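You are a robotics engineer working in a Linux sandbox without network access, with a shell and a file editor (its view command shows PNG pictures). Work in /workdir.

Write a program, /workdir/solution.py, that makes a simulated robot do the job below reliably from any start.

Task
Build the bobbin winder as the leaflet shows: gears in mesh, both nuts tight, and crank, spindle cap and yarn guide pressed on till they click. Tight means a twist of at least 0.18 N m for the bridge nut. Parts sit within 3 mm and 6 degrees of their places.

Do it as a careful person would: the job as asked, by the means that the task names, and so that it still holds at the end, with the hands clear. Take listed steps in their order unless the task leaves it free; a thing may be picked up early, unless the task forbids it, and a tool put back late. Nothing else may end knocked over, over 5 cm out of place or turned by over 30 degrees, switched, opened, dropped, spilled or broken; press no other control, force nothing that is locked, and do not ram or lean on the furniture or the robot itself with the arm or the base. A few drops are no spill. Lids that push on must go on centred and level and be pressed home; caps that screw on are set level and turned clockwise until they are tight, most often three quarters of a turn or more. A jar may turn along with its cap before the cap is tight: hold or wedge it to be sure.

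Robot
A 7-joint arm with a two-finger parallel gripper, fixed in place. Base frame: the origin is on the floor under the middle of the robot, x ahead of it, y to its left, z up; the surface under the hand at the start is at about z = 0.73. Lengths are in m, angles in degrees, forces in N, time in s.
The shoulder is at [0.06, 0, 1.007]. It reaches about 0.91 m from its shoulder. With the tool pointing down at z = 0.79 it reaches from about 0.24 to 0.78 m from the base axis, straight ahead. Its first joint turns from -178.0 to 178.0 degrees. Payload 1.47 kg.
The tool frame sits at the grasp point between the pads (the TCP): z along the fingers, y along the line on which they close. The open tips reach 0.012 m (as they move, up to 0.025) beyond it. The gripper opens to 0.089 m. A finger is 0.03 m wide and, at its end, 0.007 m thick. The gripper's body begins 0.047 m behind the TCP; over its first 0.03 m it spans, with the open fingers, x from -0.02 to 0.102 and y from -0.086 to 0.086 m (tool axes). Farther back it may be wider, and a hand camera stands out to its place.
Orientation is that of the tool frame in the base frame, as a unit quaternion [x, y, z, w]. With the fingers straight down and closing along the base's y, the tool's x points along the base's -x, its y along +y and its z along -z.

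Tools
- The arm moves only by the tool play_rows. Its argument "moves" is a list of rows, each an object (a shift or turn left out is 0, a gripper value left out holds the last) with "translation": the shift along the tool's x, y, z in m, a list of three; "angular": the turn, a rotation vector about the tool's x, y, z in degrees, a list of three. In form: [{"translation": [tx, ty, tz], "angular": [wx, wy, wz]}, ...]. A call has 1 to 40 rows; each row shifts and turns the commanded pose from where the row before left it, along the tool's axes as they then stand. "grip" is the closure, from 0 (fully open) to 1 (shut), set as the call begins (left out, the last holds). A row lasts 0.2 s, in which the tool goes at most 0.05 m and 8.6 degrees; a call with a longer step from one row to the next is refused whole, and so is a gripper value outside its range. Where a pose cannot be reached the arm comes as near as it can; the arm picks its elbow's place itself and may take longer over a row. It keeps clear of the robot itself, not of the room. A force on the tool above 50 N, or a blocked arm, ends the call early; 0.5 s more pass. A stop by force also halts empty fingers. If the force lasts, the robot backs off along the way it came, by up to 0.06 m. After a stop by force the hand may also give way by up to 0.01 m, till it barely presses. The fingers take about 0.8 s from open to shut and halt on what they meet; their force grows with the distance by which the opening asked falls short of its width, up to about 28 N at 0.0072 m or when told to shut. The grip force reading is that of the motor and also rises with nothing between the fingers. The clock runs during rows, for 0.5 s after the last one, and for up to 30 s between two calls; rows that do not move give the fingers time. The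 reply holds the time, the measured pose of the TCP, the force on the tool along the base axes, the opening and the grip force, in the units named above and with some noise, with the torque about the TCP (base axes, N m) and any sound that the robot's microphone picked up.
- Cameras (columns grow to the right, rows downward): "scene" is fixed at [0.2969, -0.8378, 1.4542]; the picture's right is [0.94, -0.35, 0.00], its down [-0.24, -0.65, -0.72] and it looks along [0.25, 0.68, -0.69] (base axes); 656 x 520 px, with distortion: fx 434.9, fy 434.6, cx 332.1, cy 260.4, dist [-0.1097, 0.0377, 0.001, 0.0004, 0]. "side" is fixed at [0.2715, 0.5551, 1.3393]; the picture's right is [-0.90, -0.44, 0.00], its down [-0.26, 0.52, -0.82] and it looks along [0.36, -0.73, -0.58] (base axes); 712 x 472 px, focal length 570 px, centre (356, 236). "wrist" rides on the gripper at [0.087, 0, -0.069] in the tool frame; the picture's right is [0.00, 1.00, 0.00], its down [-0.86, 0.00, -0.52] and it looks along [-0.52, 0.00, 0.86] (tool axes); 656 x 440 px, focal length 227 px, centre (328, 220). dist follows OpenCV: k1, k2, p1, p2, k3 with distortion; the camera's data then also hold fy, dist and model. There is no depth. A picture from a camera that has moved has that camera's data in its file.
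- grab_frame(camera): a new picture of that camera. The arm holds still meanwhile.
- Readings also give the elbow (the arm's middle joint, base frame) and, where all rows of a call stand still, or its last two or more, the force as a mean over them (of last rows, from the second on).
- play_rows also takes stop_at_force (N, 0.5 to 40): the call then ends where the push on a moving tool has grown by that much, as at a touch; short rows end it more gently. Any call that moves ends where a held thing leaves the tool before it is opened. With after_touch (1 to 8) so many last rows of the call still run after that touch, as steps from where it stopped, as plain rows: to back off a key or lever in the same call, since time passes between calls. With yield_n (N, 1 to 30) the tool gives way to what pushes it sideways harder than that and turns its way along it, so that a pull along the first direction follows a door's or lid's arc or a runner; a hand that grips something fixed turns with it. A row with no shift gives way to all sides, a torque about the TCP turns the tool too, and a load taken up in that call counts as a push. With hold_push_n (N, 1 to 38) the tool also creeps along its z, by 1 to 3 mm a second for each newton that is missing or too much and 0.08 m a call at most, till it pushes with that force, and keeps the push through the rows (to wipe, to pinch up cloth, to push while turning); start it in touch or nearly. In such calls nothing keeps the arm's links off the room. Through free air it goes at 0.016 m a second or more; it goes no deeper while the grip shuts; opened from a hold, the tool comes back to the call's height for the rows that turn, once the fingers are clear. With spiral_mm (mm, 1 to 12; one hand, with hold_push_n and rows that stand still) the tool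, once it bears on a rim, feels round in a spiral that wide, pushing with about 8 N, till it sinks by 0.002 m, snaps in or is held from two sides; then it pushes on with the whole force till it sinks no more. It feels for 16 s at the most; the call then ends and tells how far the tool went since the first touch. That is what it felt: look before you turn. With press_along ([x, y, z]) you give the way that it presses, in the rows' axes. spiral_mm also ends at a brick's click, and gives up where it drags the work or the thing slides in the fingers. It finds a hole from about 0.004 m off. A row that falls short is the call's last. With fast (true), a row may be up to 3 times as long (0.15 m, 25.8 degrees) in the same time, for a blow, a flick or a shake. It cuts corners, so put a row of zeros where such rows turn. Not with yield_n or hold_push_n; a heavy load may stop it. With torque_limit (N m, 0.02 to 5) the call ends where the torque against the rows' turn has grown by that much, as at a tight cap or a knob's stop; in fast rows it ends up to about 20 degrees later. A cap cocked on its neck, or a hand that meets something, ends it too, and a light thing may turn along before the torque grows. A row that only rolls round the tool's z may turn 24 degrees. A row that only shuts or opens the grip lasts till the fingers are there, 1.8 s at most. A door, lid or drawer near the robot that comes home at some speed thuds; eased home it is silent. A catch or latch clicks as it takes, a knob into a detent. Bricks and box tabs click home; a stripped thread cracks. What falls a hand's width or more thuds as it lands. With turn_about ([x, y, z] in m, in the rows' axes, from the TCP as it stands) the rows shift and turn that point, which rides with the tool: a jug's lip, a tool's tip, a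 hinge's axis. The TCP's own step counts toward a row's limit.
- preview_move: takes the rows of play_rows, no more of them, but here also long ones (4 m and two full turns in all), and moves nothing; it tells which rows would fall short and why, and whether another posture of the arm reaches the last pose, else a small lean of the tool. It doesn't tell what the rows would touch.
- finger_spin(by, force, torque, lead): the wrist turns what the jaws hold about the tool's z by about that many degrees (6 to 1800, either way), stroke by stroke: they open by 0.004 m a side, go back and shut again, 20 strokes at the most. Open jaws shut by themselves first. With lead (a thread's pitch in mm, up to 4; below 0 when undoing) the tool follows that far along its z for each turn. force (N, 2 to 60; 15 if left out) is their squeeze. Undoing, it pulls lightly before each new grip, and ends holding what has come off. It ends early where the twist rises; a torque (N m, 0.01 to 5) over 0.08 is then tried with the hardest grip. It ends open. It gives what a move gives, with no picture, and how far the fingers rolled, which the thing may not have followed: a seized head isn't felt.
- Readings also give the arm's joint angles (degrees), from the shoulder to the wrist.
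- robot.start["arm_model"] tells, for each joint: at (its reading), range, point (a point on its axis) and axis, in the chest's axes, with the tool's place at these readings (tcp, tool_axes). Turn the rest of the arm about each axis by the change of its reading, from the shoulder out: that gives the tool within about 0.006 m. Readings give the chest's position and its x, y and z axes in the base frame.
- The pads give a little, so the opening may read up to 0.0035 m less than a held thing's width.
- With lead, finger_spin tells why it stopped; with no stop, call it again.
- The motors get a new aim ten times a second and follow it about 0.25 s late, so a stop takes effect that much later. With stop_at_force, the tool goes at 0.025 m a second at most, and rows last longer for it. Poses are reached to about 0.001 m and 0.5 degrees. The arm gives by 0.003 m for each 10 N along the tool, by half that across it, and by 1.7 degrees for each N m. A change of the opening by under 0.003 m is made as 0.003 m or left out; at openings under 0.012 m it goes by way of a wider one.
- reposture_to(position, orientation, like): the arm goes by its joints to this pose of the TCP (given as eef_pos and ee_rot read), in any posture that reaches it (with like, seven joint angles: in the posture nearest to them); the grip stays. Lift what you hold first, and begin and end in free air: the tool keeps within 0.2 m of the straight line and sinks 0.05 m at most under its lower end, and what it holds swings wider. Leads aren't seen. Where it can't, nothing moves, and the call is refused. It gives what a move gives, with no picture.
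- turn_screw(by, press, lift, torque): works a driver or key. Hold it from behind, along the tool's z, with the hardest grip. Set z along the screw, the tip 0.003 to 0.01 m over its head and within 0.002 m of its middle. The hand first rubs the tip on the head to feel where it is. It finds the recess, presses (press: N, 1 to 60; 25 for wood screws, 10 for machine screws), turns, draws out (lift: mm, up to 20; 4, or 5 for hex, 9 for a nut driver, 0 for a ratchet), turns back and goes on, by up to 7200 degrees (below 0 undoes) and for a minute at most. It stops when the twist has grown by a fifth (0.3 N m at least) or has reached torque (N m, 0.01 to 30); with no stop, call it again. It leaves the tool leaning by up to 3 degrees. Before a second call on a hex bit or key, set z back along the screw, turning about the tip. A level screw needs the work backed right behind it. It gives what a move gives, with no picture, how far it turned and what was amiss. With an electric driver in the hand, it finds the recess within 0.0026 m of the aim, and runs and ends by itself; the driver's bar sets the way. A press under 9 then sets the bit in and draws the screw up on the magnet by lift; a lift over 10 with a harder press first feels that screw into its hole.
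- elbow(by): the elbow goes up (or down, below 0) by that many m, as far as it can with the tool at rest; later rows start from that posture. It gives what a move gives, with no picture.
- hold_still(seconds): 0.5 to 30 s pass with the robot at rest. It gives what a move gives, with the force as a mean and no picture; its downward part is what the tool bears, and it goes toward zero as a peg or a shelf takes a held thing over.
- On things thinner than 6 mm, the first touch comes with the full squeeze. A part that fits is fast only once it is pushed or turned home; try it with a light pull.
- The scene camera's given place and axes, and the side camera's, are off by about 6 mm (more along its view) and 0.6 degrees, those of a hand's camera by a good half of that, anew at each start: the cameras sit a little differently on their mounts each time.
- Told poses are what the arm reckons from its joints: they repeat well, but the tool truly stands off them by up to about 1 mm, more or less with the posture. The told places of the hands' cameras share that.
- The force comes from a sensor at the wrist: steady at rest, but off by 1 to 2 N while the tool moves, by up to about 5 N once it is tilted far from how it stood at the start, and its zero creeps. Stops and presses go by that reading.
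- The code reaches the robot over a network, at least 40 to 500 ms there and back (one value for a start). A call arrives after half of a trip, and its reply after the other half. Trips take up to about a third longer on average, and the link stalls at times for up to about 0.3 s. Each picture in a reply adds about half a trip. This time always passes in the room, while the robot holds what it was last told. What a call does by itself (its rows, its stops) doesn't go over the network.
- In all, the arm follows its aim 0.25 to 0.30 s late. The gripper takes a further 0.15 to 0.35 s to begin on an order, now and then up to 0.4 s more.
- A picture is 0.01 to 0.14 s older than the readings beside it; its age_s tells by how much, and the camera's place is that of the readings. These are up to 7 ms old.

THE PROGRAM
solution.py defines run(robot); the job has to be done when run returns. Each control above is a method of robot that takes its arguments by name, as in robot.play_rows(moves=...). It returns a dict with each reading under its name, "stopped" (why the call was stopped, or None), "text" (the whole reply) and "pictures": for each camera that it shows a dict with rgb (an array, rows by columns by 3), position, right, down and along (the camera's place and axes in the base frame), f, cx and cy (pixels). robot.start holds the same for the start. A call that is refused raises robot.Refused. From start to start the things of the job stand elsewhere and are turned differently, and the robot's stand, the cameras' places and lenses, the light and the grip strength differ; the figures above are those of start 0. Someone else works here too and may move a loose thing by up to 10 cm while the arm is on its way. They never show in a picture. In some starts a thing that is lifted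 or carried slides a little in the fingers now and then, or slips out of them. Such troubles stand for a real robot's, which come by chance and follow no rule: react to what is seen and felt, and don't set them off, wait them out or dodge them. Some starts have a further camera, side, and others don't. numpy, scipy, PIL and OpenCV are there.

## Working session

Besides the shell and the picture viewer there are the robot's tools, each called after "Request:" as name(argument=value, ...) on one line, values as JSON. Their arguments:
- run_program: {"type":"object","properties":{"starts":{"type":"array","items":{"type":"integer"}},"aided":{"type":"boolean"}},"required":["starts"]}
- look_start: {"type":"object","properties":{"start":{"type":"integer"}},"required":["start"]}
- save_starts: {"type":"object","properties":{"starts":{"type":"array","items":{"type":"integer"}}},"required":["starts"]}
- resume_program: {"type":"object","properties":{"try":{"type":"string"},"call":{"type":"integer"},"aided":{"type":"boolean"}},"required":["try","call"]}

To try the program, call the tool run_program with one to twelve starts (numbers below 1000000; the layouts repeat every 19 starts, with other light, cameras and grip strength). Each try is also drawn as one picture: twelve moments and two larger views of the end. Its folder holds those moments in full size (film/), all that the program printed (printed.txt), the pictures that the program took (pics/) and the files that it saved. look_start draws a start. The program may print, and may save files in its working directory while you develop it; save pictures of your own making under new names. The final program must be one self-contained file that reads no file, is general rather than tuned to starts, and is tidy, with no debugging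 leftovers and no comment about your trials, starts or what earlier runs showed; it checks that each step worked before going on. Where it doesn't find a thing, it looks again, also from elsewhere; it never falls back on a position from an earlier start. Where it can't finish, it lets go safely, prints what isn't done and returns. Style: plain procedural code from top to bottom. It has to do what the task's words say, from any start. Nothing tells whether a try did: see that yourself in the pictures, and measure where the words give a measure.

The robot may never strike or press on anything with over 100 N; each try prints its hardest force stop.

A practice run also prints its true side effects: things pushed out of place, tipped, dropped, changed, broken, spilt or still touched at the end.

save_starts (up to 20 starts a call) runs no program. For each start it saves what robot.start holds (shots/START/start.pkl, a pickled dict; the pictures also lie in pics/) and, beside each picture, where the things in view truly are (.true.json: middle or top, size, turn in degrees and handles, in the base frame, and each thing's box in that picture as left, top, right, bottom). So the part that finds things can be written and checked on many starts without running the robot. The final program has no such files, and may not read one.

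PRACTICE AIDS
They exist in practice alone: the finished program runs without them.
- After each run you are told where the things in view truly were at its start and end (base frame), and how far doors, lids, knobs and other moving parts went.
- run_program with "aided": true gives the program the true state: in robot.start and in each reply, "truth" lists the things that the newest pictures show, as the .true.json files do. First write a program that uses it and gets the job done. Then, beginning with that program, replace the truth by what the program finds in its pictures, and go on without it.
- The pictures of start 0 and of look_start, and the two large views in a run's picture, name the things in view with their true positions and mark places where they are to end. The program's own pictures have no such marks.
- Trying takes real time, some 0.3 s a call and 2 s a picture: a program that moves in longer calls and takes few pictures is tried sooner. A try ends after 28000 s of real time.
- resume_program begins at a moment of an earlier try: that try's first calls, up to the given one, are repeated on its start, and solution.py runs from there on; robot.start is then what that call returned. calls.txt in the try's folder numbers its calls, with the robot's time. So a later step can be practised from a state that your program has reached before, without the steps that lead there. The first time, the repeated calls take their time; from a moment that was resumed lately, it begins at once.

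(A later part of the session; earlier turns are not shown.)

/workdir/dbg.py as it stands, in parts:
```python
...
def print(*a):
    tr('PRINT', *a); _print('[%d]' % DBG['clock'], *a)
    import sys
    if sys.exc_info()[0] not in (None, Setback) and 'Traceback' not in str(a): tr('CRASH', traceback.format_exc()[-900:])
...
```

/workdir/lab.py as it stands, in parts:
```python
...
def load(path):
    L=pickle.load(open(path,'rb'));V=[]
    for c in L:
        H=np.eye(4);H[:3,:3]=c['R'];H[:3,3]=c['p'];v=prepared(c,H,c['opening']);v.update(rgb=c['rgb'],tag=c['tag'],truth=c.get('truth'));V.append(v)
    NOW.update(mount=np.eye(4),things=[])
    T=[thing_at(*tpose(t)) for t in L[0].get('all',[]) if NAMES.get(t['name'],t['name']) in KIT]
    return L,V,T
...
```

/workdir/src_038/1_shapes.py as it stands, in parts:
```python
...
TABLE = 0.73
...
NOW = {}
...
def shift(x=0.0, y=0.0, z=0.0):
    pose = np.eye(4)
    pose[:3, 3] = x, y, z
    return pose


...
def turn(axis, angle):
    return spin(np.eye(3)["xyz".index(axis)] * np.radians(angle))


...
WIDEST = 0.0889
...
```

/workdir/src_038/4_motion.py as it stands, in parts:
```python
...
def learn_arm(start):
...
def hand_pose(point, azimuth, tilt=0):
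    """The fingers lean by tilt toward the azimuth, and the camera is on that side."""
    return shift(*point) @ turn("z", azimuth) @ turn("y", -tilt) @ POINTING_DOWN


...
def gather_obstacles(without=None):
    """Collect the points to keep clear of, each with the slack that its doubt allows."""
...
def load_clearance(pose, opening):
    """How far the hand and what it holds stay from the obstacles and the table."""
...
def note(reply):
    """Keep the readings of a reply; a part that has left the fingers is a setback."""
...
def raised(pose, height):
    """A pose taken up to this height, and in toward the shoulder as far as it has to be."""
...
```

```bash
cd /workdir && cat src/1_shapes.py
```

```text
"""Build the bobbin winder with the arm, by wrist camera and by touch.

Poses are 4 x 4 matrices. Lengths are in metres, save for the drawings of
the parts, which are in millimetres. Angles are in degrees.
"""
from itertools import islice, product

import cv2
import numpy as np
from numpy.linalg import inv, norm
from scipy import ndimage
from scipy.spatial import cKDTree
from scipy.spatial.transform import Rotation

MM = 0.001
TABLE = 0.73
UP = np.array([0.0, 0.0, 1.0])

# The robot, its last readings and what it has seen so far.
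NOW = {}


# ---------------------------------------------------------------- geometry

def shift(x=0.0, y=0.0, z=0.0):
    pose = np.eye(4)
    pose[:3, 3] = x, y, z
    return pose


def spin(vector):
    """The turn by a rotation vector given in radians."""
    pose = np.eye(4)
    pose[:3, :3] = cv2.Rodrigues(np.array(vector, float))[0]
    return pose


def turn(axis, angle):
    return spin(np.eye(3)["xyz".index(axis)] * np.radians(angle))


def placed(pose, points):
    return points @ pose[:3, :3].T + pose[:3, 3]


def turned_about(point, rotation):
    return shift(*point) @ rotation @ shift(*-np.asarray(point))


def rotation_vector(pose):
    return Rotation.from_matrix(pose[:3, :3]).as_rotvec()


def heading(vector):
    return np.degrees(np.arctan2(vector[1], vector[0]))


def angle_between(a, b):
    return np.degrees(np.arccos(np.clip(a @ b / norm(a) / norm(b), -1, 1)))


def wrapped(angle, period=360):
    return (angle + period / 2) % period - period / 2


def unit(vectors):
    return vectors / np.maximum(norm(vectors, axis=-1, keepdims=True), 1e-12)


def lattice(*axes):
    return np.stack(np.meshgrid(*axes, indexing="ij"), -1).reshape(-1, len(axes))


def spaced(low, high, step):
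    """Middles of equal pieces, about step long, between low and high."""
    count = max(1, round(abs(high - low) / step))
    return low + (np.arange(count) + 0.5) * (high - low) / count


# ------------------------------------------------------ drawings of the kit

def lathe(colour, *profile, at=(0, 0)):
    """A round body along z, from the (z, radius) pairs of its profile."""
    return [dict(form="cone", colour=colour, at=np.array(at) * MM,
                 z=np.array([z0, z1]) * MM, r=np.array([r0, r1]) * MM)
            for (z0, r0), (z1, r1) in zip(profile, profile[1:]) if z1 > z0]


def slab(colour, x, y, z):
    low, high = np.array([x, y, z]).T * MM
    return [dict(form="box", colour=colour, low=low, high=high)]


def bore(z, radius, at=(0, 0)):
    return [dict(form="bore", at=np.array(at) * MM, z=z * MM, r=radius * MM)]


def wheel(colour, z0, z1, count, root, tip):
    tooth = np.array([[root, -2.1, z1], [tip, -1, z1], [tip, 1, z1], [root, 2.1, z1]]) * MM
    teeth = [dict(form="tooth", corners=placed(turn("z", 360 * k / count), tooth))
             for k in range(count)]
    return lathe(colour, (z0, root), (z1, root)) + teeth


def washer(colour, height, radius, hole):
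    return lathe(colour, (0, radius), (height, radius)) + bore(0, hole) + bore(height, hole)


def circle(at, z, radius, step):
    """Points round a level circle, and the outward direction at each."""
    angles = spaced(0, 2 * np.pi, step / max(radius, step))
    out = np.c_[np.cos(angles), np.sin(angles), 0 * angles]
    return np.r_[at, z] + radius * out, out


def line(a, b, step):
    """Points along a line, and its direction at each."""
    share = spaced(0, 1, step / norm(b - a))[:, None]
    return a + share * (b - a), np.tile(unit(b - a), (len(share), 1))


def sharp_edges(piece, step):
    if piece["form"] == "tooth":
        return [line(a, b, 2.5 * MM) for a, b in zip(piece["corners"], piece["corners"][1:])]
    if piece["form"] == "box":
        corners = lattice(*zip(piece["low"], piece["high"]))
        return [line(a, b, step) for a in corners for b in corners
                if (a < b).sum() == 1 and (a == b).sum() == 2]
    rims = [circle(piece["at"], z, r, min(step, r / 2))
            for z, r in zip(np.atleast_1d(piece["z"]), np.atleast_1d(piece["r"]))]
    return [(points, np.cross(UP, out)) for points, out in rims]


def skin_of(piece, step):
    """Patches of points on a solid piece, each with its normals."""
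    if piece["form"] == "box":
        patches = []
        for axis, (side, sign) in [(k, s) for k in range(3) for s in (("low", -1), ("high", 1))]:
            spans = [spaced(a, b, step) for a, b in zip(piece["low"], piece["high"])]
            spans[axis] = [piece[side][axis]]
            points = lattice(*spans)
            patches.append((points, np.tile(sign * np.eye(3)[axis], (len(points), 1))))
        return patches
    patches = [circle(piece["at"], z, np.interp(z, piece["z"], piece["r"]), step)
               for z in spaced(*piece["z"], step)]
    for z, radius, sign in zip(piece["z"], piece["r"], (-1, 1)):
        for r in spaced(0, radius, step):
            points = circle(piece["at"], z, r, step)[0]
            patches.append((points, np.tile(sign * UP, (len(points), 1))))
    return patches


def blocked(solids, points, eye, slack=0.2 * MM):
    """Which points the solids hide from the eye."""
    length = norm(eye - points, axis=1)
    ray = (eye - points) / length[:, None]
    ray[np.abs(ray) < 1e-9] = 1e-9
    hidden = np.zeros(len(points), bool)
    for solid in solids:
        if solid["form"] == "box":
            a, b = (solid["low"] + slack - points) / ray, (solid["high"] - slack - points) / ray
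            hidden |= (np.minimum(a, b).max(1).clip(0)
                       < np.minimum(np.maximum(a, b).min(1), length))
            continue
        a, b = [(z - points[:, 2]) / ray[:, 2] for z in solid["z"]]
        first, last = np.minimum(a, b).clip(slack), np.minimum(np.maximum(a, b), length)
        taper = (solid["r"][1] - solid["r"][0]) / (solid["z"][1] - solid["z"][0])
        off = points[:, :2] - solid["at"]
        radius = solid["r"][0] - slack + taper * (points[:, 2] - solid["z"][0])
        square = (ray[:, :2] ** 2).sum(1) - (taper * ray[:, 2]) ** 2
        linear = (off * ray[:, :2]).sum(1) - radius * taper * ray[:, 2]
        nearest = np.clip(-linear / np.where(np.abs(square) < 1e-9, 1e-9, square), first, last)
        inside = np.min([square * t * t + 2 * linear * t for t in (first, last, nearest)], 0)
        hidden |= (first < last) & (inside + (off ** 2).sum(1) < radius ** 2)
    return hidden


def inside_of(solids, points):
    return blocked(solids, points, points + 0.3 * MM * UP, 1e-5)


def laid_down(kind, stance):
    """The pose in which a part, turned to a stance, has its middle over the origin and its
    lowest point level with that."""
    centre = placed(stance, kind["middle"])
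    return shift(-centre[0], -centre[1], -placed(stance, kind["hull"])[:, 2].min()) @ stance


def drawing(pieces, rests=(np.eye(4),), period=0, step=2.5 * MM):
    """Edges, skin and resting poses of a part. After a turn by period about
    its z it looks the same; period 0 stands for a round part."""
    solids = [piece for piece in pieces if piece["form"] in ("cone", "box")]
    for solid in solids:
        solid["outline"] = np.vstack([points for points, _ in sharp_edges(solid, 3 * step)])
    edges = [edge for piece in pieces for edge in sharp_edges(piece, step * 0.6)]
    patches = [(points, normals, np.full(len(points), solid["colour"]))
               for solid in solids for points, normals in skin_of(solid, step)]
    skin, normals, colours = [np.concatenate(column) for column in zip(*patches)]
    bare = ~blocked(solids, skin + 0.3 * MM * normals, skin + 0.6 * MM * normals, 1e-5)
    for hole in [piece for piece in pieces if piece["form"] == "bore"]:
        bare &= norm(skin - np.r_[hole["at"], hole["z"]], axis=1) > hole["r"] + MM
    rim, tangents = [np.concatenate(column) for column in zip(*edges)]
    hull = np.vstack([rim, skin[bare]])
    low, high = hull.min(0), hull.max(0)
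    middle = np.r_[(low + high)[:2] / 2 if period == 360 else (0, 0), (low + high)[2] / 2]
    kind = dict(solids=solids, rim=rim, tangents=tangents, skin=skin[bare], normals=normals[bare],
                colours=colours[bare], hull=hull, middle=middle, period=period, spacing=step,
                size=norm(hull - middle, axis=1).max())
    return dict(kind, rests=[laid_down(kind, rest) for rest in rests])


# Places on the base plate, whose y runs from the tension post to the far stud.
FAR_STUD, LARGE_PIN, DOUBLE_PIN, SPINDLE_PIN, NEAR_STUD = [
    (0, y) for y in (135, 72, 12, -40.5, -82)]
SOCKET, POST = (28, -130), (-28, -130)

UPRIGHT, UPSIDE_DOWN, ON_SIDE = np.eye(4), turn("y", 180), turn("y", 90)

# The holes of the bridge and of the cap count threefold, since they alone tell their ends apart.
KIT = {
    "base": drawing(
        slab("green", (-52, 52), (-155, 155), (0, 10))
        + [piece for at in (LARGE_PIN, DOUBLE_PIN, SPINDLE_PIN)
           for piece in lathe("steel", (10, 2.5), (40, 2.5), at=at)]
        + [piece for at in (FAR_STUD, NEAR_STUD)
           for piece in lathe("steel", (10, 2.5), (55, 2.5), (55, 3), (71.5, 3), at=at)]
        + lathe("green", (10, 11), (25.5, 11), at=SOCKET) + bore(25.5, 4, SOCKET)
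        + lathe("green", (10, 10.5), (40, 10.5), at=POST)
        + lathe("steel", (40, 3), (71.5, 3), at=POST),
        period=360, step=5 * MM),
    "leaflet": drawing(
        slab("paper", (-0.5, 0.5), (-210, 210), (0, 297)),
        [turn("y", 28.4)], period=360, step=8 * MM),
    "bridge": drawing(
        slab("beech", (-18, 18), (-122, 122), (0, 10))
        + [piece for z in (0, 10)
           for y, r in ((108.5, 3.5), (45.5, 9.9), (-67, 9.9), (-108.5, 3.5))
           for piece in 3 * bore(z, r, (0, y))],
        period=360, step=4 * MM),
    "large gear": drawing(
        wheel("red", 13, 22.4, 36, 41.8, 46.8) + lathe("red", (0, 8.5), (13, 8.5))
        + lathe("red", (22.4, 8.5), (66, 8.5)) + lathe("steel", (66, 5), (74.5, 5), (77, 3.8)),
        [UPRIGHT, turn("y", 127)], period=10, step=3 * MM),
    "double gear": drawing(
        wheel("white", 0, 10, 30, 34.4, 39.5) + wheel("white", 10, 24, 12, 12, 16.5)
        + lathe("white", (24, 9), (37, 9)) + bore(0, 3) + bore(37, 3),
        [UPRIGHT, turn("y", 138)], period=60, step=3 * MM),
    "spindle gear": drawing(
        wheel("brass", 0, 10, 12, 12, 16.5) + lathe("brass", (10, 8.6), (52, 8.6))
        + lathe("steel", (52, 3.9), (131, 3.9), (131, 2.5), (141, 2.5)),
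        [UPRIGHT, turn("y", 96)], period=30),
    "crank": drawing(
        lathe("black", (0, 12), (16, 12)) + bore(0, 5.2)
        + slab("black", (10, 51), (-6.4, 6.4), (0, 7))
        + lathe("brown", (7, 6.4), (17.4, 9.3), (34.2, 9.3), (40, 5.5), at=(44.3, 0)),
        [turn("y", 4.3) @ turn("x", 90), turn("y", 4.3) @ turn("x", -90), UPRIGHT], period=360),
    "yarn guide": drawing(
        lathe("steel", (0, 2.5), (12, 2.5))
        + lathe("white", (12, 8), (44, 8), (51, 4.3), (62, 9), (66, 4.6)),
        [turn("y", 89)]),
    "bobbin": drawing(
        lathe("birch", (0, 20), (4, 20), (4, 7.5), (62, 7.5), (62, 20), (66, 20))
        + bore(0, 4.2) + bore(66, 4.2), [UPRIGHT, ON_SIDE]),
    "spacer": drawing(washer("black", 38, 9, 3), [UPRIGHT, ON_SIDE]),
    "drive collar": drawing(washer("orange", 12, 15, 4), [UPRIGHT, ON_SIDE]),
    "tension disc": drawing(washer("steel", 9, 16, 3.3)),
    "nut": drawing(
        lathe("steel", (0, 7), (4, 7), (4, 13), (12, 13)) + bore(0, 3) + bore(12, 3),
        [UPRIGHT, ON_SIDE, UPSIDE_DOWN]),
    "tension weight": drawing(
        lathe("brown", (0, 12), (16, 12), (18, 10)) + bore(0, 3.2) + bore(18, 3.2),
        [UPRIGHT, ON_SIDE, UPSIDE_DOWN]),
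    "spindle cap": drawing(
        lathe("blue", (0, 11), (14, 11), (18, 7)) + 3 * bore(0, 2.7),
        [UPRIGHT, ON_SIDE, UPSIDE_DOWN]),
}
EITHER_WAY_UP = ("bridge", "spacer", "bobbin", "tension disc")


def rests_of(name):
    """How a part may rest; it can only be upside down if it was lost from the fingers."""
    return [rest for rest in KIT[name]["rests"] if rest[2, 2] > -0.99 or name in NOW["dropped"]]


def thing_at(name, pose):
    return dict(KIT[name], name=name, pose=pose, rests=rests_of(name), fitted=False, trusted=False,
                awkward=False, shifted=False, strayed=name in NOW["lost"])


def middle_of(thing):
    return placed(thing["pose"], thing["middle"])


def flipped(thing):
    return thing["pose"] @ turned_about(thing["middle"], UPSIDE_DOWN)


def bottom_of(thing):
    return placed(thing["pose"], thing["hull"])[:, 2].min()


# ---------------------------------------------------------------- the hand

WIDEST = 0.0889


def fingertip(opening):
    """How far the fingertips stand beyond the TCP."""
    return np.sqrt(0.055 ** 2 - (0.035465 - (WIDEST - opening) / 2) ** 2) - 0.030039


def hand_boxes(opening):
    """The hand as boxes in the tool frame: rows of x0, x1, y0, y1, z0, z1."""
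    tip, half = fingertip(opening), opening / 2
    boxes = []
    for x, y0, y1, z0, z1 in ((0.015, half, half + 0.007, tip - 0.042, tip),
                              (0.011, half, half + 0.0125, tip - 0.042, tip - 0.006),
                              (0.014, half, half + 0.022, tip - 0.055, tip - 0.04),
                              (0.013, half, max(half + 0.042, 0.05), -0.078, tip - 0.052)):
        boxes += [(-x, x, y0, y1, z0, z1), (-x, x, -y1, -y0, z0, z1)]
    return np.array(boxes + [(-0.027, 0.027, -0.05, 0.05, -0.10, -0.047),
                             (-0.038, 0.038, -0.05, 0.05, -0.29, -0.10),
                             (-0.056, -0.03, -0.018, 0.018, -0.13, -0.092),
                             (0.073, 0.11, -0.016, 0.016, -0.11, -0.072),
                             (0.03, 0.08, -0.01, 0.01, -0.135, -0.09)])


def corners_of(boxes):
    return boxes[:, lattice([0, 1], [2, 3], [4, 5])]
```

```bash
cd /workdir && cat src/3_search.py
```

```text
# ---------------------------------------------------------- finding things

# Ranges of lightness, redness and blueness, as logarithms against the table's wood.
COLOURS = {
    "wood": ((-0.55, 0.55), (-0.04, 0.06), (-0.19, 0.22)),
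    "wood in any light": ((-1, 0.9), (-0.08, 0.1), (-0.35, 0.19)),
    "shade": ((-1.3, -0.3), (-0.04, 0.07), (-0.18, 0.12)),
    "beech": ((-0.2, 0.9), (-0.05, 0.06), (-0.2, 0.16)),
    "birch": ((-0.8, 0.7), (-0.12, -0.025), (-0.05, 0.23)),
    "black": ((-3, -0.22), (-0.1, 0.08), (0.08, 0.55)),
    "blue": ((-1.6, 0.4), (-0.4, 0.1), (0.52, 1.4)),
    "brass": ((-2, 0.45), (-0.6, -0.02), (-2.5, -0.22)),
    "brown": ((-2, -0.28), (0.07, 0.28), (-0.35, 0.3)),
    "green": ((-1.6, 0.3), (-0.7, -0.16), (0.08, 0.45)),
    "orange": ((-1.1, 0.2), (0.11, 0.33), (-0.55, -0.04)),
    "red": ((-1.8, 0.35), (0.33, 1.3), (-0.05, 0.5)),
    "steel": ((-0.45, 1), (-0.11, 0.06), (0.2, 0.55)),
    "white": ((-0.15, 1), (-0.14, 0.02), (0.22, 0.5)),
    "paper": ((-0.15, 1), (-0.14, 0.04), (0.2, 0.55)),
}
SOFTNESS = np.array([0.08, 0.012, 0.025], np.float32)
CELL = 3 * MM
WORK_AREA = np.array([[0.2, -0.84], [1.05, 0.84]])
ON_TABLE, ANYHOW = (3, 3, 0, 0, 0, 4), (4, 4, 4, 10, 10, 10)
MOUNT_PLAY = (4, 4, 4, 0.5, 0.5, 0.5)


def likeness(tones, colour):
    """How well tones suit a colour, from 0 to 1."""
    low, high = (np.array(COLOURS[colour]).T + NOW["wood"]).astype(np.float32)
    above = tones - low
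    # Where the picture's red is burnt out, a thing may be redder than it looks.
    above[..., 1] += 0.07 * (tones @ np.float32([1, 0.667, -0.613]) > np.log(258))
    inside = np.minimum(above, high - tones) / SOFTNESS
    return (0.5 + 0.5 * np.tanh(inside / 2)).prod(-1)


def busyness(view):
    """Over 1 where the picture has an edge, under 1 where it is as calm as the wood's grain."""
    slope = np.sqrt((view["across"] ** 2 + view["down"] ** 2).sum(2))
    return cv2.dilate(slope, np.ones((3, 3))) / float(0.07 * np.exp(NOW["wood"][0]))


def from_above(view, image, area, height):
    """An image of the view, cast on a level plane and laid out in cells (x by y)."""
    lens = np.array([[view["f"], 0, view["centre"][0]], [0, view["f"], view["centre"][1]],
                     [0, 0, 1]])
    cells = np.array([[0, CELL, area[0, 0]], [CELL, 0, area[0, 1]], [0, 0, TABLE + height],
                      [0, 0, 1]])
    mapping = lens @ inv(camera_of(view))[:3] @ cells
    rows, columns = np.round((area[1] - area[0]) / CELL).astype(int)
    cast = cv2.warpPerspective(image, mapping, (columns, rows),
                               flags=cv2.INTER_LINEAR | cv2.WARP_INVERSE_MAP)
    depth = mapping[2, 0] * np.arange(columns) + mapping[2, 1] * np.arange(rows)[:, None]
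    cast[depth + mapping[2, 2] < 0.05] = 0
    return cast


def cells_of(points):
    """Index of these points in maps of the work area."""
    cells = np.round((points[..., :2] - WORK_AREA[0]) / CELL).astype(int)
    return tuple(cells.clip(0, np.array(NOW["table"].shape) - 1).T)


def map_table(views):
    """Learn the colour of the table, which fills the room ahead, and how far it goes."""
    points = lattice(spaced(0.35, 0.75, 0.01), spaced(-0.4, 0.4, 0.01), [TABLE])
    tones = [sampled(view["tones"], pixels)[sampled(free_of_hand(view), pixels) > 0.9]
             for view in views for pixels in [pixels_of(view, points)]]
    NOW["wood"] = np.median(np.vstack(tones), 0)
    votes = sum(from_above(view, (likeness(view["tones"], "wood in any light") - 0.55)
                           * free_of_hand(view), WORK_AREA, 0) for view in views)
    patches = ndimage.label(ndimage.binary_opening(votes > 0.05, iterations=7))[0]
    wooden = patches == 1 + np.argmax(np.bincount(patches.ravel())[1:])
    table = np.zeros(wooden.shape, np.uint8)
    cv2.fillConvexPoly(table, cv2.convexHull(cv2.findNonZero(wooden.astype(np.uint8))), 1)
    NOW["table"] = ndimage.distance_transform_edt(np.pad(table, 1))[1:-1, 1:-1] * CELL


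def close_off(leaflet):
    """No part lies under the leaflet: its stand is there."""
    under = np.zeros(NOW["table"].shape, bool)
    under[cells_of(placed(leaflet["pose"], leaflet["hull"]))] = True
    NOW["table"] = np.minimum(NOW["table"], ndimage.distance_transform_edt(~under) * CELL + 0.012)


def map_clutter(views):
    """Points of whatever else stands on the table: the columns that hide it in every view."""
    images = []
    for view in views:
        free = unexplained(view, 5)
        wooden = np.maximum(likeness(view["tones"], "wood"), likeness(view["tones"], "shade"))
        bare = (wooden > 0.25) & (busyness(view) < 1)
        images.append(np.dstack([free * bare, free * ~bare]))
    standing, points = NOW["table"] > 0.03, [np.zeros((0, 3))]
    for height in np.arange(0.004, 0.13, 0.006):
        bare, hidden = sum(from_above(view, image, WORK_AREA, height)
                           for view, image in zip(views, images)).transpose(2, 0, 1)
        standing &= (bare < 0.5) & (hidden > 1.5)
        cells = np.argwhere(standing)
        points.append(np.c_[WORK_AREA[0] + cells * CELL, np.full(len(cells), TABLE + height)])
    NOW["clutter"] = np.vstack(points)


def probes_of(kind, rest):
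    """Points on a resting part with their colours, points on its edges, and points round it."""
    shuffle = np.random.default_rng(0).permutation
    above = placed(inv(rest), UP)
    facing = kind["normals"] @ rest[2, :3]
    covered = blocked(kind["solids"], kind["skin"] + 0.3 * MM * kind["normals"], above)
    inner = np.r_[shuffle(np.flatnonzero(~covered & (facing > 0.3)))[:40],
                  shuffle(np.flatnonzero(np.abs(facing) < 0.3))[:20]]
    skin = placed(rest, (kind["skin"] - 1.5 * MM * kind["normals"])[inner])
    rim = placed(rest, shuffle(kind["rim"][~blocked(kind["solids"], kind["rim"], above)])[:40])
    hull = placed(rest, kind["hull"])
    foot = hull[hull[:, 2] < 0.08, :2]
    ring = lattice(*[spaced(side.min() - 0.01, side.max() + 0.01, 2 * MM) for side in foot.T], [0])
    distance = cKDTree(foot).query(ring[:, :2])[0]
    ring = shuffle(ring[(distance > 4.5 * MM) & (distance < 7 * MM)])
    under = blocked(kind["solids"], placed(inv(rest), ring), above)
    return skin, kind["colours"][inner], rim, ring[np.argsort(under, kind="stable")[:40]]


def odd_stances(kind):
    """The ways in which a part that fell may lie on or against other things."""
    if kind["period"] < 360:
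        leaning = [turn("y", angle) for angle in np.arange(22.5, 181, 22.5)]
    else:
        leaning = [turn(axis, angle) @ rest for rest in kind["rests"] + [UPSIDE_DOWN, ON_SIDE]
                   for axis in "xy" for angle in (-30, -15, 15, 30)]
    return kind["rests"] + [laid_down(kind, stance) for stance in leaning]


def likely_poses(name, views, area, rests, heights):
    """Poses, on the table or so high over it, at which the views' colours and edges suit a
    part; the best come first."""
    kind, layers, found, askew = KIT[name], {}, [], len(heights) > 1
    border = int(kind["size"] / CELL) + 6
    wider = area + np.array([[-1], [1]]) * border * CELL
    masks = [free_of_hand(view) if askew else unexplained(view, 2) for view in views]
    looks = {colour: [likeness(view["tones"], colour) for view in views]
             for colour in {"wood", *kind["colours"]}}
    looks["edge"] = [np.tanh(0.5 * busyness(view) ** 2) for view in views]

    def layer(look, height):
        """How much the views have that look at that height, from -100 to 100."""
        key = look, round(height / (2 * CELL))
        if key not in layers:
            total = sum(from_above(view, cv2.merge([(image - 0.5) * mask, mask]), wider,
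                                   key[1] * 2 * CELL)
                        for view, image, mask in zip(views, looks[look], masks))
            layers[key] = np.round(200 * total[..., 0] / (total[..., 1] + 0.3)).astype(np.int8)
        return layers[key]

    def gathered(maps, points, yaws):
        rows, columns = np.array(maps[0].shape) - 2 * border
        totals = np.zeros((len(yaws), rows, columns), np.int16)
        for total, yaw in zip(totals, yaws):
            offsets = (placed(turn("z", yaw), points)[:, :2] / CELL).round().astype(int) + border
            for image, (i, j) in zip(maps, offsets):
                total += image[i:i + rows, j:j + columns]
        return totals / np.float32(200 * len(maps))

    step = np.clip(np.degrees(2 * CELL / kind["size"]), 3, 15)
    sectors = [spaced(start, start + 60, step) for start in range(0, 360, 60)]
    for rest in rests:
        skin, colours, rim, ring = probes_of(kind, rest)
        round_one = kind["period"] < 360 and abs(rest[2, 2]) > 0.99
        for height, yaws in product(heights, [[0]] if round_one else sectors):
            around = (0.4 * layer("wood", 0) * (not askew)
                      - 0.6 * np.max([layer(c, height) for c in set(colours)], 0)).astype(np.int8)
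            inside = gathered([layer(c, z + height) for c, z in zip(colours, skin[:, 2])],
                              skin, yaws)
            outline = (gathered([layer("edge", z + height) for z in rim[:, 2]], rim, yaws) / 2
                       + gathered([around] * len(ring), ring, yaws))
            scores = inside + np.minimum(outline, 2 * inside + 0.3)
            best = scores.max(0)
            for i, j in np.argwhere((best == ndimage.maximum_filter(best, 9)) & (best > 0.1)):
                found.append((best[i, j], np.r_[area[0] + CELL * np.array([i, j]), TABLE + height],
                              yaws[np.argmax(scores[:, i, j])], rest))
    for _, place, yaw, rest in sorted(found, key=lambda entry: -entry[0]):
        if NOW["table"][cells_of(place)] > 0.015:
            yield shift(*place) @ turn("z", yaw) @ rest


def edge_support(thing, view):
    """The share of a thing's edges that a picture bears out, and how many it could show."""
    _, pixels, normals = edges_in(thing, view)
    if len(pixels) < 12:
        return 0.0, 0
    miss, clear = nearest_edges(view, pixels, normals, 2)
    return np.mean(clear * np.exp(-0.5 * miss ** 2)), len(pixels)


def rating(thing, views):
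    """How well the pictures bear a thing out by its edges and colours, from 0 to 1."""
    marks, weights = [0.0], [1e-9]
    for view in views:
        support, count = edge_support(thing, view)
        eye = placed(inv(thing["pose"]), camera_of(view)[:3, 3])
        facing = (unit(eye - thing["skin"]) * thing["normals"]).sum(1)
        front = np.flatnonzero(facing > 0.3)
        front = front[::1 + len(front) // 150]
        front = front[in_sight(thing, view, (thing["skin"] + 0.3 * MM * thing["normals"])[front])]
        if count and len(front):
            tones = sampled(view["tones"], pixels_of(view, placed(thing["pose"],
                                                                  thing["skin"][front])))
            suits = np.zeros(len(front))
            for colour in set(thing["colours"][front]):
                suits += likeness(tones, colour) * (thing["colours"][front] == colour)
            marks.append(np.sqrt(support * np.average(suits, weights=facing[front])))
            weights.append(count)
    return np.average(marks, weights=weights)


def share_in_sight(thing, view):
    """How much of a thing's near side a picture shows, past the hand and the other things."""
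    eye = placed(inv(thing["pose"]), camera_of(view)[:3, 3])
    points = (thing["skin"] + 0.3 * MM * thing["normals"])[::1 + len(thing["skin"]) // 300]
    points = points[~blocked(thing["solids"], points, eye)]
    return in_sight(thing, view, points).sum() / max(len(points), 1)


def best_views(thing, views, count=3):
    """The views that show most of a thing, and from nearest by."""
    def worth(view):
        if not sampled(free_of_hand(view), pixels_of(view, hull)).any():
            return 0
        return share_in_sight(thing, view) ** 2 / norm(camera_of(view)[:3, 3] - middle_of(thing))

    hull = placed(thing["pose"], thing["hull"][::9])
    worths = [worth(view) for view in views]
    return [views[k] for k in np.argsort(worths)[::-1][:count] if worths[k] > 0.2]


def snap_to_edges(thing, views, poses, offsets):
    """Give a thing that one of the poses, moved by one of the offsets, with most edges under it."""
    marks = np.zeros((len(poses), len(offsets)))
    for mark, pose in zip(marks, poses):
        thing["pose"] = pose
        for view in views:
            points, _, normals = edges_in(thing, view)
            every = slice(None, None, 1 + len(points) // 250)
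            pixels = pixels_of(view, points[every] + offsets[:, None])
            mark += edge_strength(view, pixels, normals[every]).sum(1) / (pixels.shape[1] + 10)
    pose, offset = np.unravel_index(np.argmax(marks), marks.shape)
    thing["pose"] = shift(*offsets[offset]) @ poses[pose]


def settle(thing, views, play=ON_TABLE, within=6 * MM):
    """Fit a thing whose place is roughly known; a gear's teeth may stand anyhow."""
    spins = np.arange(0, thing["period"], 2.5) if 0 < thing["period"] < 360 else [0]
    span = np.linspace(-within, within, 11)
    snap_to_edges(thing, views[:2], [thing["pose"] @ turn("z", angle) for angle in spins],
                  lattice(span, span, [0]))
    fit(thing, views, play, (3, 2, 1.5, 1.5))


def overlap(a, b):
    """Whether two things would stand in each other's place."""
    if norm(middle_of(a) - middle_of(b)) > a["size"] + b["size"]:
        return False
    small, big = sorted((a, b), key=lambda thing: thing["size"])
    skin = placed(inv(big["pose"]) @ small["pose"], small["skin"])
    return np.mean(inside_of(big["solids"], skin)
                   | (cKDTree(big["skin"]).query(skin)[0] < 3 * MM)) > 0.4


def has_room(thing):
    return not any(overlap(thing, known) for known in NOW["things"])


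def credit(thing, views):
    """A candidate's rating, less something if few views show it, if it lies far from the base
    plate, or if the fingers have felt for it there in vain."""
    shown = min(1, sum(share_in_sight(thing, view) for view in views) / 1.8)
    off = norm(middle_of(thing) - middle_of(NOW["base"] or thing))
    in_vain = sum(name == thing["name"] and norm(middle_of(thing) - place) < thing["size"]
                  for name, place in NOW["in vain"])
    return rating(thing, views) * shown ** 0.4 * min(1, 1.5 - 0.8 * off) * 0.75 ** in_vain


def search(name, views, area=WORK_AREA, rests=None, askew=False):
    """The likeliest place of a part that isn't among the known things yet, or None. An askew
    part needn't rest on the bare table."""
    found, play = [], ANYHOW if askew else ON_TABLE
    poses = likely_poses(name, views, area,
                         odd_stances(KIT[name]) if askew else rests or rests_of(name),
                         np.arange(0, 0.075, 0.012) if askew else [0])
    things = (dict(thing_at(name, pose), awkward=askew) for pose in poses)
    for thing in islice(filter(has_room, things), 50 if askew else 10):
        shown = best_views(thing, views, 4 if askew else 3)
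        fit(thing, shown, play, (6, 5, 4, 3) if askew else (4, 3))
        if rating(thing, shown) > 0.2 and has_room(thing):
            settle(thing, shown, play)
            if name in EITHER_WAY_UP and thing["pose"][2, 2] < 0:
                thing["pose"] = flipped(thing)
            found.append(dict(thing, rating=credit(thing, shown)))
    best = max(found, key=lambda thing: thing["rating"], default=None)
    return best if best and best["rating"] > 0.38 else None
```

```bash
cd /workdir && cat dbg.py exp_drop.py lab.py t37.py; cat tv.sh rs.sh
```

```text
# ======================= DEV WRAPPER
import pickle, time, traceback
np.set_printoptions(precision=4, suppress=True, linewidth=220)
DBG = dict(views=[], f=open('trace.txt', 'w'), clock=0, n=0, truth=[], depth=0)
_print = print
def tr(*a):
    _print('%4d %6.1f' % (DBG['n'], DBG['clock']), ' ' * DBG['depth'], *a, file=DBG['f'], flush=True)
def print(*a):
    tr('PRINT', *a); _print('[%d]' % DBG['clock'], *a)
    import sys
    if sys.exc_info()[0] not in (None, Setback) and 'Traceback' not in str(a): tr('CRASH', traceback.format_exc()[-900:])
SKIP = ('clock','eef_pos','ee_rot','force','wrist_torque','opening','grip_force','joint angles','elbow','chest position','chest axes','mean force')
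class Spy:
    def __init__(s, robot): s.r = robot; s.start = robot.start; s.Refused = robot.Refused
    def __getattr__(s, name):
        def call(**k):
            try: r = getattr(s.r, name)(**k)
            except s.Refused as e: tr('REFUSED', name, e, k); raise
            DBG['n'] += 1
            if 'truth' in r: DBG['truth'] = r['truth']
            if name != 'grab_frame':
                DBG['clock'] = r['clock']
                txt = ' / '.join(l.split('; the commanded')[0].replace('the force on the tool changed by as much as was asked', 'touch')[:200] for l in r['text'].split('\n') if l.split(':')[0] not in SKIP and 'joints allow' not in l)
                o = {a: (round(b, 2) if isinstance(b, float) else b) for a, b in k.items() if a in ('grip', 'stop_at_force', 'hold_push_n', 'spiral_mm')}
                tr('.', name[:4], len(k.get('moves', [])), *['%s=%s' % (a[:6], b) for a, b in o.items()], 'p', r['eef_pos'], 'F', r['force'], 'Tz', r['wrist_torque'][2], 'o', r['opening'], 'g', r['grip_force'], 'q', [round(x) for x in r['joint angles']], txt)
            return r
        return call
NAMES = {'winder base': 'base', 'wooden bobbin': 'bobbin', 'bridge nut': 'nut'}
def versus(thing):
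    T = [t for t in DBG['truth'] if NAMES.get(t['name'], t['name']) == thing['name']]
    if not T: return ''
    c = middle_of(thing); t = min(T, key=lambda t: norm(c - t['centre']))
    return 'err %s tilt %s' % (((c - t['centre']) * 1e3).round(1), t['tilt'])
def six(p): return (p[:3, 3] * 1e3).round(1).tolist() + np.degrees(rotation_vector(p)).round(1).tolist()
def wrap(name, before=None, after=None):
    f = globals()[name]
    def g(*a, **k):
        if before: tr(name.upper(), before(*a, **k))
        DBG['depth'] += 1; t0 = time.time()
        try: r = f(*a, **k)
        finally: DBG['depth'] -= 1
        if after: tr(name.upper(), '->', after(r, *a, **k), '(%.0fs)' % (time.time() - t0))
        return r
    globals()[name] = g
def _look(v):
    DBG['views'].append(dict(n=DBG['n'], hand=v['hand'], opening=v['opening'], truth=DBG['truth'], mount=NOW['mount'], held=NOW['held'] and NOW['held']['name'],
        things=[(t['name'], t['pose'], t['fitted']) for t in NOW['things']]))
    DBG['view'] = v
    return len(DBG['views']) - 1, held_err()
def hd(h): return 'az %d tilt %d' % (heading(h[:, 0]), angle_between(h[:3, 2], -UP) * np.sign(h[2, 0] + 1e-9))
wrap('look', after=_look)
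wrap('do_step', lambda s: s['name'], lambda r, s: r)
wrap('take_stock', lambda: missing(), lambda r: (missing(), six(inv(DBG['m0']) @ NOW['mount'])))
wrap('search', after=lambda r, n, *a, **k: r and '%s %.2f %s up %.0f askew %s' % (n, r['rating'], middle_of(r), angle_between(r['pose'][:3, 2], UP), r['awkward']))
wrap('choose_part', after=lambda r, s: (middle_of(r[0]), hd(r[1]['twin'] @ r[1]['tool']), round(r[1]['opening'], 3), 'down' in r[1] and r[1]['down'][:2, 3]))
wrap('is_there', after=lambda r, t, v, *a: '%s %s %.2f %s' % (t['name'], r, rating(t, v), versus(t)))
def held_err():
    t = NOW['held']; return versus(dict(t, pose=NOW['hand'] @ t['in hand'])) if t else ''
wrap('is_seated', after=lambda r, t, v: '%s %s %s' % (t['name'], r, versus(t)))
wrap('follow_base', after=lambda r: '%s %s' % (r, versus(NOW['base'])))
wrap('base_as_seen', after=lambda r, v: '%s gain %.2f %s' % (r[0] is not None, r[1], versus(NOW['base'])))
wrap('move_winder', lambda p: ((p - NOW['base']['pose'])[:3, 3] * 1e3).round(1))
wrap('nut_stroke', after=lambda r, h, a: '%d %.2f' % (a, r))
_rating = rating
def rating(t, v):
    r = _rating(t, v)
    if 'step' in t: tr('RATING', t['name'], '%.2f' % r, len(v))
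    return r
wrap('feel_way', after=lambda r, *a, **k: 'short %.1f' % (r * 1e3))
for n in ('set_down', 'thread_on', 'let_go', 'get_clear'): wrap(n, lambda *a: '')
for n in ('tighten', 'press_home'): wrap(n, lambda *a: '', lambda r, *a: r)
wrap('learn_mount', after=lambda r, p: DBG.update(m0=NOW['mount']))
_run = run
def run(robot):
    try: _run(Spy(robot))
    except Exception: print(traceback.format_exc()[-900:])
    finally:
        pickle.dump(dict(views=DBG['views'], start={k: v for k, v in robot.start.items() if k != 'pictures'}, wood=NOW.get('wood'), table=NOW.get('table'), clutter=NOW.get('clutter')), open('log.pkl', 'wb'))
wrap('crank_error', after=lambda r, c: '%.1f true %s' % (r, [t['yaw'] for t in DBG['truth'] if t['name'] == 'crank']))

import random
DROP = dict(armed=False, done=set())
ATTEMPTS = 8
_thread_on = thread_on
def thread_on(step):
    rnd = DROP.setdefault('rnd', random.Random(int(NOW['wood'].sum() * 1e5)))
    DROP['armed'] = id(step) not in DROP['done'] and rnd.random() < (0.08 if [s is step for s in STEPS].index(True) < 5 else 0.45)
    DROP['done'].add(id(step))
    try: _thread_on(step)
    finally: DROP['armed'] = False
_swing = swing_to
def swing_to(pose, joints, halvings=2):
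    if DROP['armed'] and NOW['held']:
        DROP['armed'] = False
        share = max(0.05, 1 - DROP['rnd'].uniform(0.015, 0.2) / norm((pose - NOW['hand'])[:3, 3]))
        j = NOW['joints'] + share * (joints - NOW['joints'])
        _swing(arm_at(j)[0], j)
        t = NOW['held']; NOW['held'] = None
        tr('DROP', t['name'], (placed(inv(NOW['base']['pose']), middle_of(t)) * 1e3).round())
        set_opening(t['width'] + 0.012); set_opening(0); NOW['held'] = t; play([STILL])
    _swing(pose, joints, halvings)
def tighten(nut): pass
_find = find_part
def find_part(name, views):
    lost = name in NOW['lost']
    r = _find(name, views)
    if lost:
        T = {tuple(t['centre']): t for v in DBG['views'][-4:] for t in v['truth'] if NAMES.get(t['name'], t['name']) == name}
        tr('FOUND', name, r and ('%.2f' % r['rating'], r['awkward'], (placed(inv(NOW['base']['pose']), middle_of(r)) * 1e3).round(), round(angle_between(r['pose'][:3, 2], UP))), 'TRUE', [((placed(inv(NOW['base']['pose']), np.array(c)) * 1e3).round(), t['tilt']) for c, t in T.items()])
    return r
import glob,pickle,time,sys
from dev import sheet
from PIL import Image
exec(''.join(open(f).read() for f in sorted(glob.glob('src/*.py'))))
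np.set_printoptions(precision=4,suppress=True,linewidth=200)
NOW['lost']={};NOW['dropped']=set()
NAMES={'winder base':'base','wooden bobbin':'bobbin','bridge nut':'nut'}
def tpose(t):
    n=NAMES.get(t['name'],t['name']);K=KIT[n];y=t['yaw'];r=K['rests'][0]
    y={'base':y+90,'bridge':y+90,'yarn guide':y+90}.get(n,y)
    if n=='crank' and t['tilt']<45: r=K['rests'][2]
    return n,shift(*t['centre'][:2],TABLE)@turn('z',y)@r
def load(path):
    L=pickle.load(open(path,'rb'));V=[]
    for c in L:
        H=np.eye(4);H[:3,:3]=c['R'];H[:3,3]=c['p'];v=prepared(c,H,c['opening']);v.update(rgb=c['rgb'],tag=c['tag'],truth=c.get('truth'));V.append(v)
    NOW.update(mount=np.eye(4),things=[])
    T=[thing_at(*tpose(t)) for t in L[0].get('all',[]) if NAMES.get(t['name'],t['name']) in KIT]
    return L,V,T
def show(view,things,z=2,mask=True):
    I=cv2.resize(view['rgb'],None,fx=z,fy=z,interpolation=cv2.INTER_CUBIC)
    if mask:
        m=cv2.resize(free_of_hand(view),None,fx=z,fy=z)<.5;I[m]=I[m]*.6+[0,0,100]
    for t in things:
        for u,v in (edges_in(t,view)[1]+.5)*z-.5: cv2.circle(I,(int(round(u)),int(round(v))),0,(255,0,255),-1)
    return I
def crop(view,t,half=None,size=300,things=None):
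    c=pixels_of(view,middle_of(t));half=half or int(1.25*t['size']*view['f']/norm(middle_of(t)-camera_of(view)[:3,3]))+5
    z=size/2/half;M=np.array([[z,0,size/2-z*c[0]],[0,z,size/2-z*c[1]]])
    I=cv2.warpAffine(view['rgb'],M,(size,size),flags=cv2.INTER_CUBIC)
    for x in things or [t]:
        for u,v in edges_in(x,view)[1]*z+M[:,2]: cv2.circle(I,(int(round(u)),int(round(v))),0,(255,0,255),-1)
    return I
def mountstr(): return (NOW['mount'][:3,3]*1e3).round(1),np.degrees(rotation_vector(NOW['mount'])).round(2)

import json,os
class Run:
    def __init__(s,d):
        s.d=d=glob.glob(f'runs/{d}*')[0] if not os.path.isdir(d) else d;s.L=pickle.load(open(d+'/log.pkl','rb'));s.V=s.L['views'];learn_arm(s.L['start'])
        s.files={int(os.path.basename(f).split('_')[0]):f for f in glob.glob(d+'/pics/*_wrist.png')}
        s.byn={v['n']:v for v in s.V};F=[s.files[k] for k in sorted(s.files)][1:];s.files={v['n']:f for v,f in zip(s.V,F)};assert len(F)==len(s.V),(len(F),len(s.V))
    def view(s,n,state=True):
        e=s.byn[n];f=s.files[n];c=json.load(open(f[:-3]+'json'));c['rgb']=np.array(Image.open(f).convert('RGB'))
        v=prepared(c,e['hand'],e['opening']);v.update(rgb=c['rgb'],truth=e['truth'],n=n)
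        if state:
            T=[dict(thing_at(a,b),fitted=c) for a,b,c in e['things']]
            NOW.update(mount=e['mount'],things=T,wood=s.L['wood'],table=s.L['table'],clutter=s.L['clutter'],bumps=np.zeros((0,3)),hand=e['hand'],opening=e['opening'],lost={});NOW['in vain']=[];NOW['failed grasps']=[]
            NOW['base']=([t for t in T if t['name']=='base']+[None])[0]
            H=[t for t in T if t['name']==e['held']];NOW['held']=min(H,key=lambda t:norm(middle_of(t)-e['hand'][:3,3])) if H else None
        return v
def named(n): return [t for t in NOW['things'] if t['name']==n]
def save(ims,cols=4): 
    ims=list(ims);h,w=ims[0].shape[:2];ims+=[np.zeros_like(ims[0])]*(-len(ims)%cols)
    Image.fromarray(np.vstack([np.hstack(ims[i:i+cols]) for i in range(0,len(ims),cols)])).save('v/a.png')
# planning on shuffled layouts: python t37.py first last
import lab
from lab import *
def hd(h): return '%d/%d' % (heading(h[:, 0]), round(angle_between(h[:3, 2], -UP) * np.sign(h[2, 0] + 1e-9)))
if not os.path.exists('layouts.pkl'):
    best={}
    for d in sorted(glob.glob('runs/02[4-8]_*')+glob.glob('runs/03[0-5]*')):
        if not os.path.exists(d+'/log.pkl'): continue
        L=pickle.load(open(d+'/log.pkl','rb'))
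        full=[v for v in L['views'][:16] if len(v['things'])==17]
        if full: best[int(d.split('start')[1])%19]=dict(things=[(a,b) for a,b,c in full[0]['things']],table=L['table'],clutter=L['clutter'],start=L['start'])
    pickle.dump(best,open('layouts.pkl','wb'))
best=pickle.load(open('layouts.pkl','rb'))
pool={};gaps=[];rmax={};rmin={}
for s,e in best.items():
    T=[thing_at(a,b) for a,b in e['things']];b=middle_of([t for t in T if t['name']=='base'][0])
    for t in T:
        pool.setdefault(t['name'],[]).append((middle_of(t)-b,t['pose']))
        r=norm(middle_of(t)[:2]);rmax[t['name']]=max(rmax.get(t['name'],0),r);rmin[t['name']]=min(rmin.get(t['name'],9),r)
    if len(sys.argv)<2: gaps.append(sorted((round(gap_between(a,c)*1e3),a['name'],c['name']) for i,a in enumerate(T) for c in T[:i] if norm(middle_of(a)-middle_of(c))<a['size']+c['size']+.05)[:3])
if len(sys.argv)<2:
    print(len(best),*gaps,sep='\n');print({k:(round(rmin[k],2),round(v,2)) for k,v in rmax.items()});sys.exit()
def stock(): raise Setback('stock')
def pc(t,w): raise Setback('push')
lab.take_stock=stock;lab.push_clear=pc
LEFT=('spindle gear','double gear','large gear','spacer')
for seed in range(int(sys.argv[1]),int(sys.argv[2])):
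    rng=np.random.default_rng(seed);s=rng.choice(list(best));e=best[s];learn_arm(e['start'])
    T0=[thing_at(a,b) for a,b in e['things']];T=[dict(t,fitted=True) for t in T0 if t['name'] in('base','leaflet')]
    base=[t for t in T if t['name']=='base'][0];b=middle_of(base)
    C=e['clutter'];C=C[cKDTree(np.vstack([placed(t['pose'],t['hull']) for t in T0])).query(C)[0]>0.03] if len(C) else C
    NOW.update({'things':T,'base':base,'held':None,'clutter':C,'table':e['table'],'failed grasps':[],'in doubt':False})
    for t in sorted([t for t in T0 if t['name'] not in('base','leaflet')],key=lambda t:-t['size']):
        n=t['name'];side=[n] if n=='bridge' else [k for k in pool if k not in('base','leaflet','bridge') and (k in LEFT)==(n in LEFT)]
        offs=[o for k in side for o,_ in pool[k]]
        for _ in range(500):
            p=b+offs[rng.integers(len(offs))]+np.r_[rng.normal(0,.02,2),0]
            yaw=rng.uniform(-12,12) if n=='bridge' else rng.uniform(0,360)
            m=middle_of(t);c=dict(t,pose=shift(*p[:2])@turn('z',yaw)@shift(*-m[:2])@t['pose'])
            if not .33<norm(p[:2])<.925 or NOW['table'][cells_of(p)]<.04: continue
            if len(C) and cKDTree(C).query(placed(c['pose'],c['hull']))[0].min()<.025: continue
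            if all(norm(middle_of(c)-middle_of(o))>c['size']+o['size']+.03 or gap_between(c,o)>.016 for o in T): break
        T.append(c)
    out=[];t0=time.time();hops=0
    for step in STEPS:
        try:
            for hop in range(5):
                t,g=choose_part(step)
                if 'down' not in g: break
                hops+=1
                if t['awkward'] or t['name']!=step['name']: out.append('%s%s'%(t['name'],'!'*t['awkward']))
                t['pose']=g['down'];t['awkward']=False
            else: out.append('!!hops '+step['name'])
        except Setback as err:
            t=[t for t in T if t['name']==step['name'] and not t['fitted']][0];m=middle_of(t)
            out.append('!!%s %s at %s r %.2f yaw %d'%(step['name'],err,m.round(2),norm(m[:2]),heading(t['pose'][:,0])))
        t.update(pose=place_of(step),fitted=True)
    print(seed,'L%d'%s,'hops',hops,*out,'%.0fs'%(time.time()-t0),flush=True)
#!/bin/bash
# tv.sh run from to [grep -v pattern]
awk -v a=$2 -v b=$3 '$2>=a && $2<=b' runs/$1*/trace.txt | grep -v "${4:-LOOK}" | grep -v LOOK | sed 's/ q \[[^]]*\]//; s/  */ /g; s/, /,/g; s/stopped in row/row/; s/the tool went since the first touch/went/; s/it sank and bears again,or is held from two sides/sank/' | cut -c1-${W:-170}
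#!/bin/bash
# rs.sh runprefix : short summary
for d in runs/$1*; do echo "== ${d#runs/} $(tail -1 $d/trace.txt | awk '{print $2}')s strokes $(grep -c NUT_STROKE $d/trace.txt) spins $(grep -c '\. fing' $d/trace.txt) refused $(grep -c REFUSED $d/trace.txt) base $(grep MOVE_WINDER $d/trace.txt | sed 's/.*MOVE_WINDER//; s/  */ /g' | tr -d '\n')"; grep PRINT $d/trace.txt | sed 's/  */ /g; s/PRINT//; s/Beginning again: //' | cut -c1-200; done
```

```bash
cd /workdir && head -12 runs/040_start159/calls.txt; cat runs/040_start159/printed.txt | head -3; ls runs/040_start159/pics | head; python - <<'E'
import pickle,glob
for s in (7,0,8):
    st=pickle.load(open(f'shots/{s}/start.pkl','rb'))
    print(s,st['eef_pos'],st['ee_rot'],st['joint angles'])
E
```

```text
1 3.9 s play_rows
2 5.8 s play_rows
3 6.7 s play_rows
4 10.4 s reposture_to
5 11.9 s play_rows
6 12.1 s grab_frame
7 13.8 s reposture_to
8 15.1 s play_rows
9 15.2 s grab_frame
10 16.8 s reposture_to
11 18.1 s play_rows
12 18.2 s grab_frame
One view is left out: there is no free way for the arm.
One view is left out: there is no free way for the arm.
One view is left out: there is no free way for the arm.
000_scene.json
000_scene.png
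000_side.json
000_side.png
000_wrist.json
000_wrist.png
008_wrist.json
008_wrist.png
011_wrist.json
011_wrist.png
7 [0.481, -0.2318, 1.0022] [-0.001, 1.0, 0.0, 0.0] [-27.8, 0.9, -1.0, 110.0, 0.0, 69.1, 151.1]
0 [0.4598, -0.055, 1.0616] [-0.001, 1.0, 0.0, 0.0] [-94.6, -46.1, 59.7, 113.8, 38.5, 93.1, 137.6]
8 [0.3973, -0.0217, 1.0421] [0.0, 1.0, 0.0, 0.001] [71.7, -54.1, -49.2, 127.6, -38.0, 93.5, -145.2]
```

Request:
save_starts(starts=[159])

```text
shots/159: start.pkl, pics/000_scene.true.json, pics/000_wrist.true.json, pics/000_side.true.json
```

```bash
cd /workdir && cat > t40.py <<'E'
from lab import *
st=pickle.load(open('shots/159/start.pkl','rb'))
print(st['eef_pos'],st['ee_rot'],st['joint angles'],st['opening'])
learn_arm(st)
NOW.update({"things": [], "held": None, "base": None, "clicked": False,"clutter": np.zeros((0, 3))})
note(st)
start=NOW['hand'];gather_obstacles()
for r in (0,.02,.045,.075,.11,.15,.2,.26):
    print(r,raised(start,start[2,3]+r)[1])
centre = shift(*NOW["shoulder"][:2], TABLE + 0.25)
g=centre @ turn("z", 48) @ hand_pose([.38, 0, 0], 0, 30)
for r in (0,.02,.045,.075,.11,.15,.2,.26):
    h=max(start[2,3],g[2,3])+r
    print(r,raised(g,h)[1])
print(load_clearance(start,NOW['opening']),load_clearance(g,WIDEST))
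E
python t40.py
```

```text
[0.467, -0.0069, 0.9739] [0.0, 1.0, 0.0, 0.0] [85.9, -49.5, -67.4, 125.1, -45.1, 82.2, -143.8] 0.0888
0 None
0.02 None
0.045 None
0.075 None
0.11 None
0.15 None
0.2 None
0.26 None
0 [ 47.9755 -38.5977   0.     160.1018   0.0006  28.4929   0.0079]
0.02 [ 47.9755 -40.1903   0.     157.5996   0.001   32.5876   0.0075]
0.045 [ 47.9754 -41.5791   0.     154.2027   0.0014  37.3732   0.007 ]
0.075 [ 47.9752 -42.4903   0.     149.7801   0.0017  42.7068   0.0065]
0.11 [ 47.975  -42.6946   0.     144.2029   0.0021  48.4879   0.0059]
0.15 [ 47.9747 -42.0537   0.     137.2657   0.0024  54.7859   0.0055]
0.2 [ 47.9742 -40.0612   0.     127.836    0.0028  62.2231   0.0049]
0.26 [ 47.9735 -36.1941   0.     115.2167   0.0032  70.975    0.0043]
0.03 0.03
```

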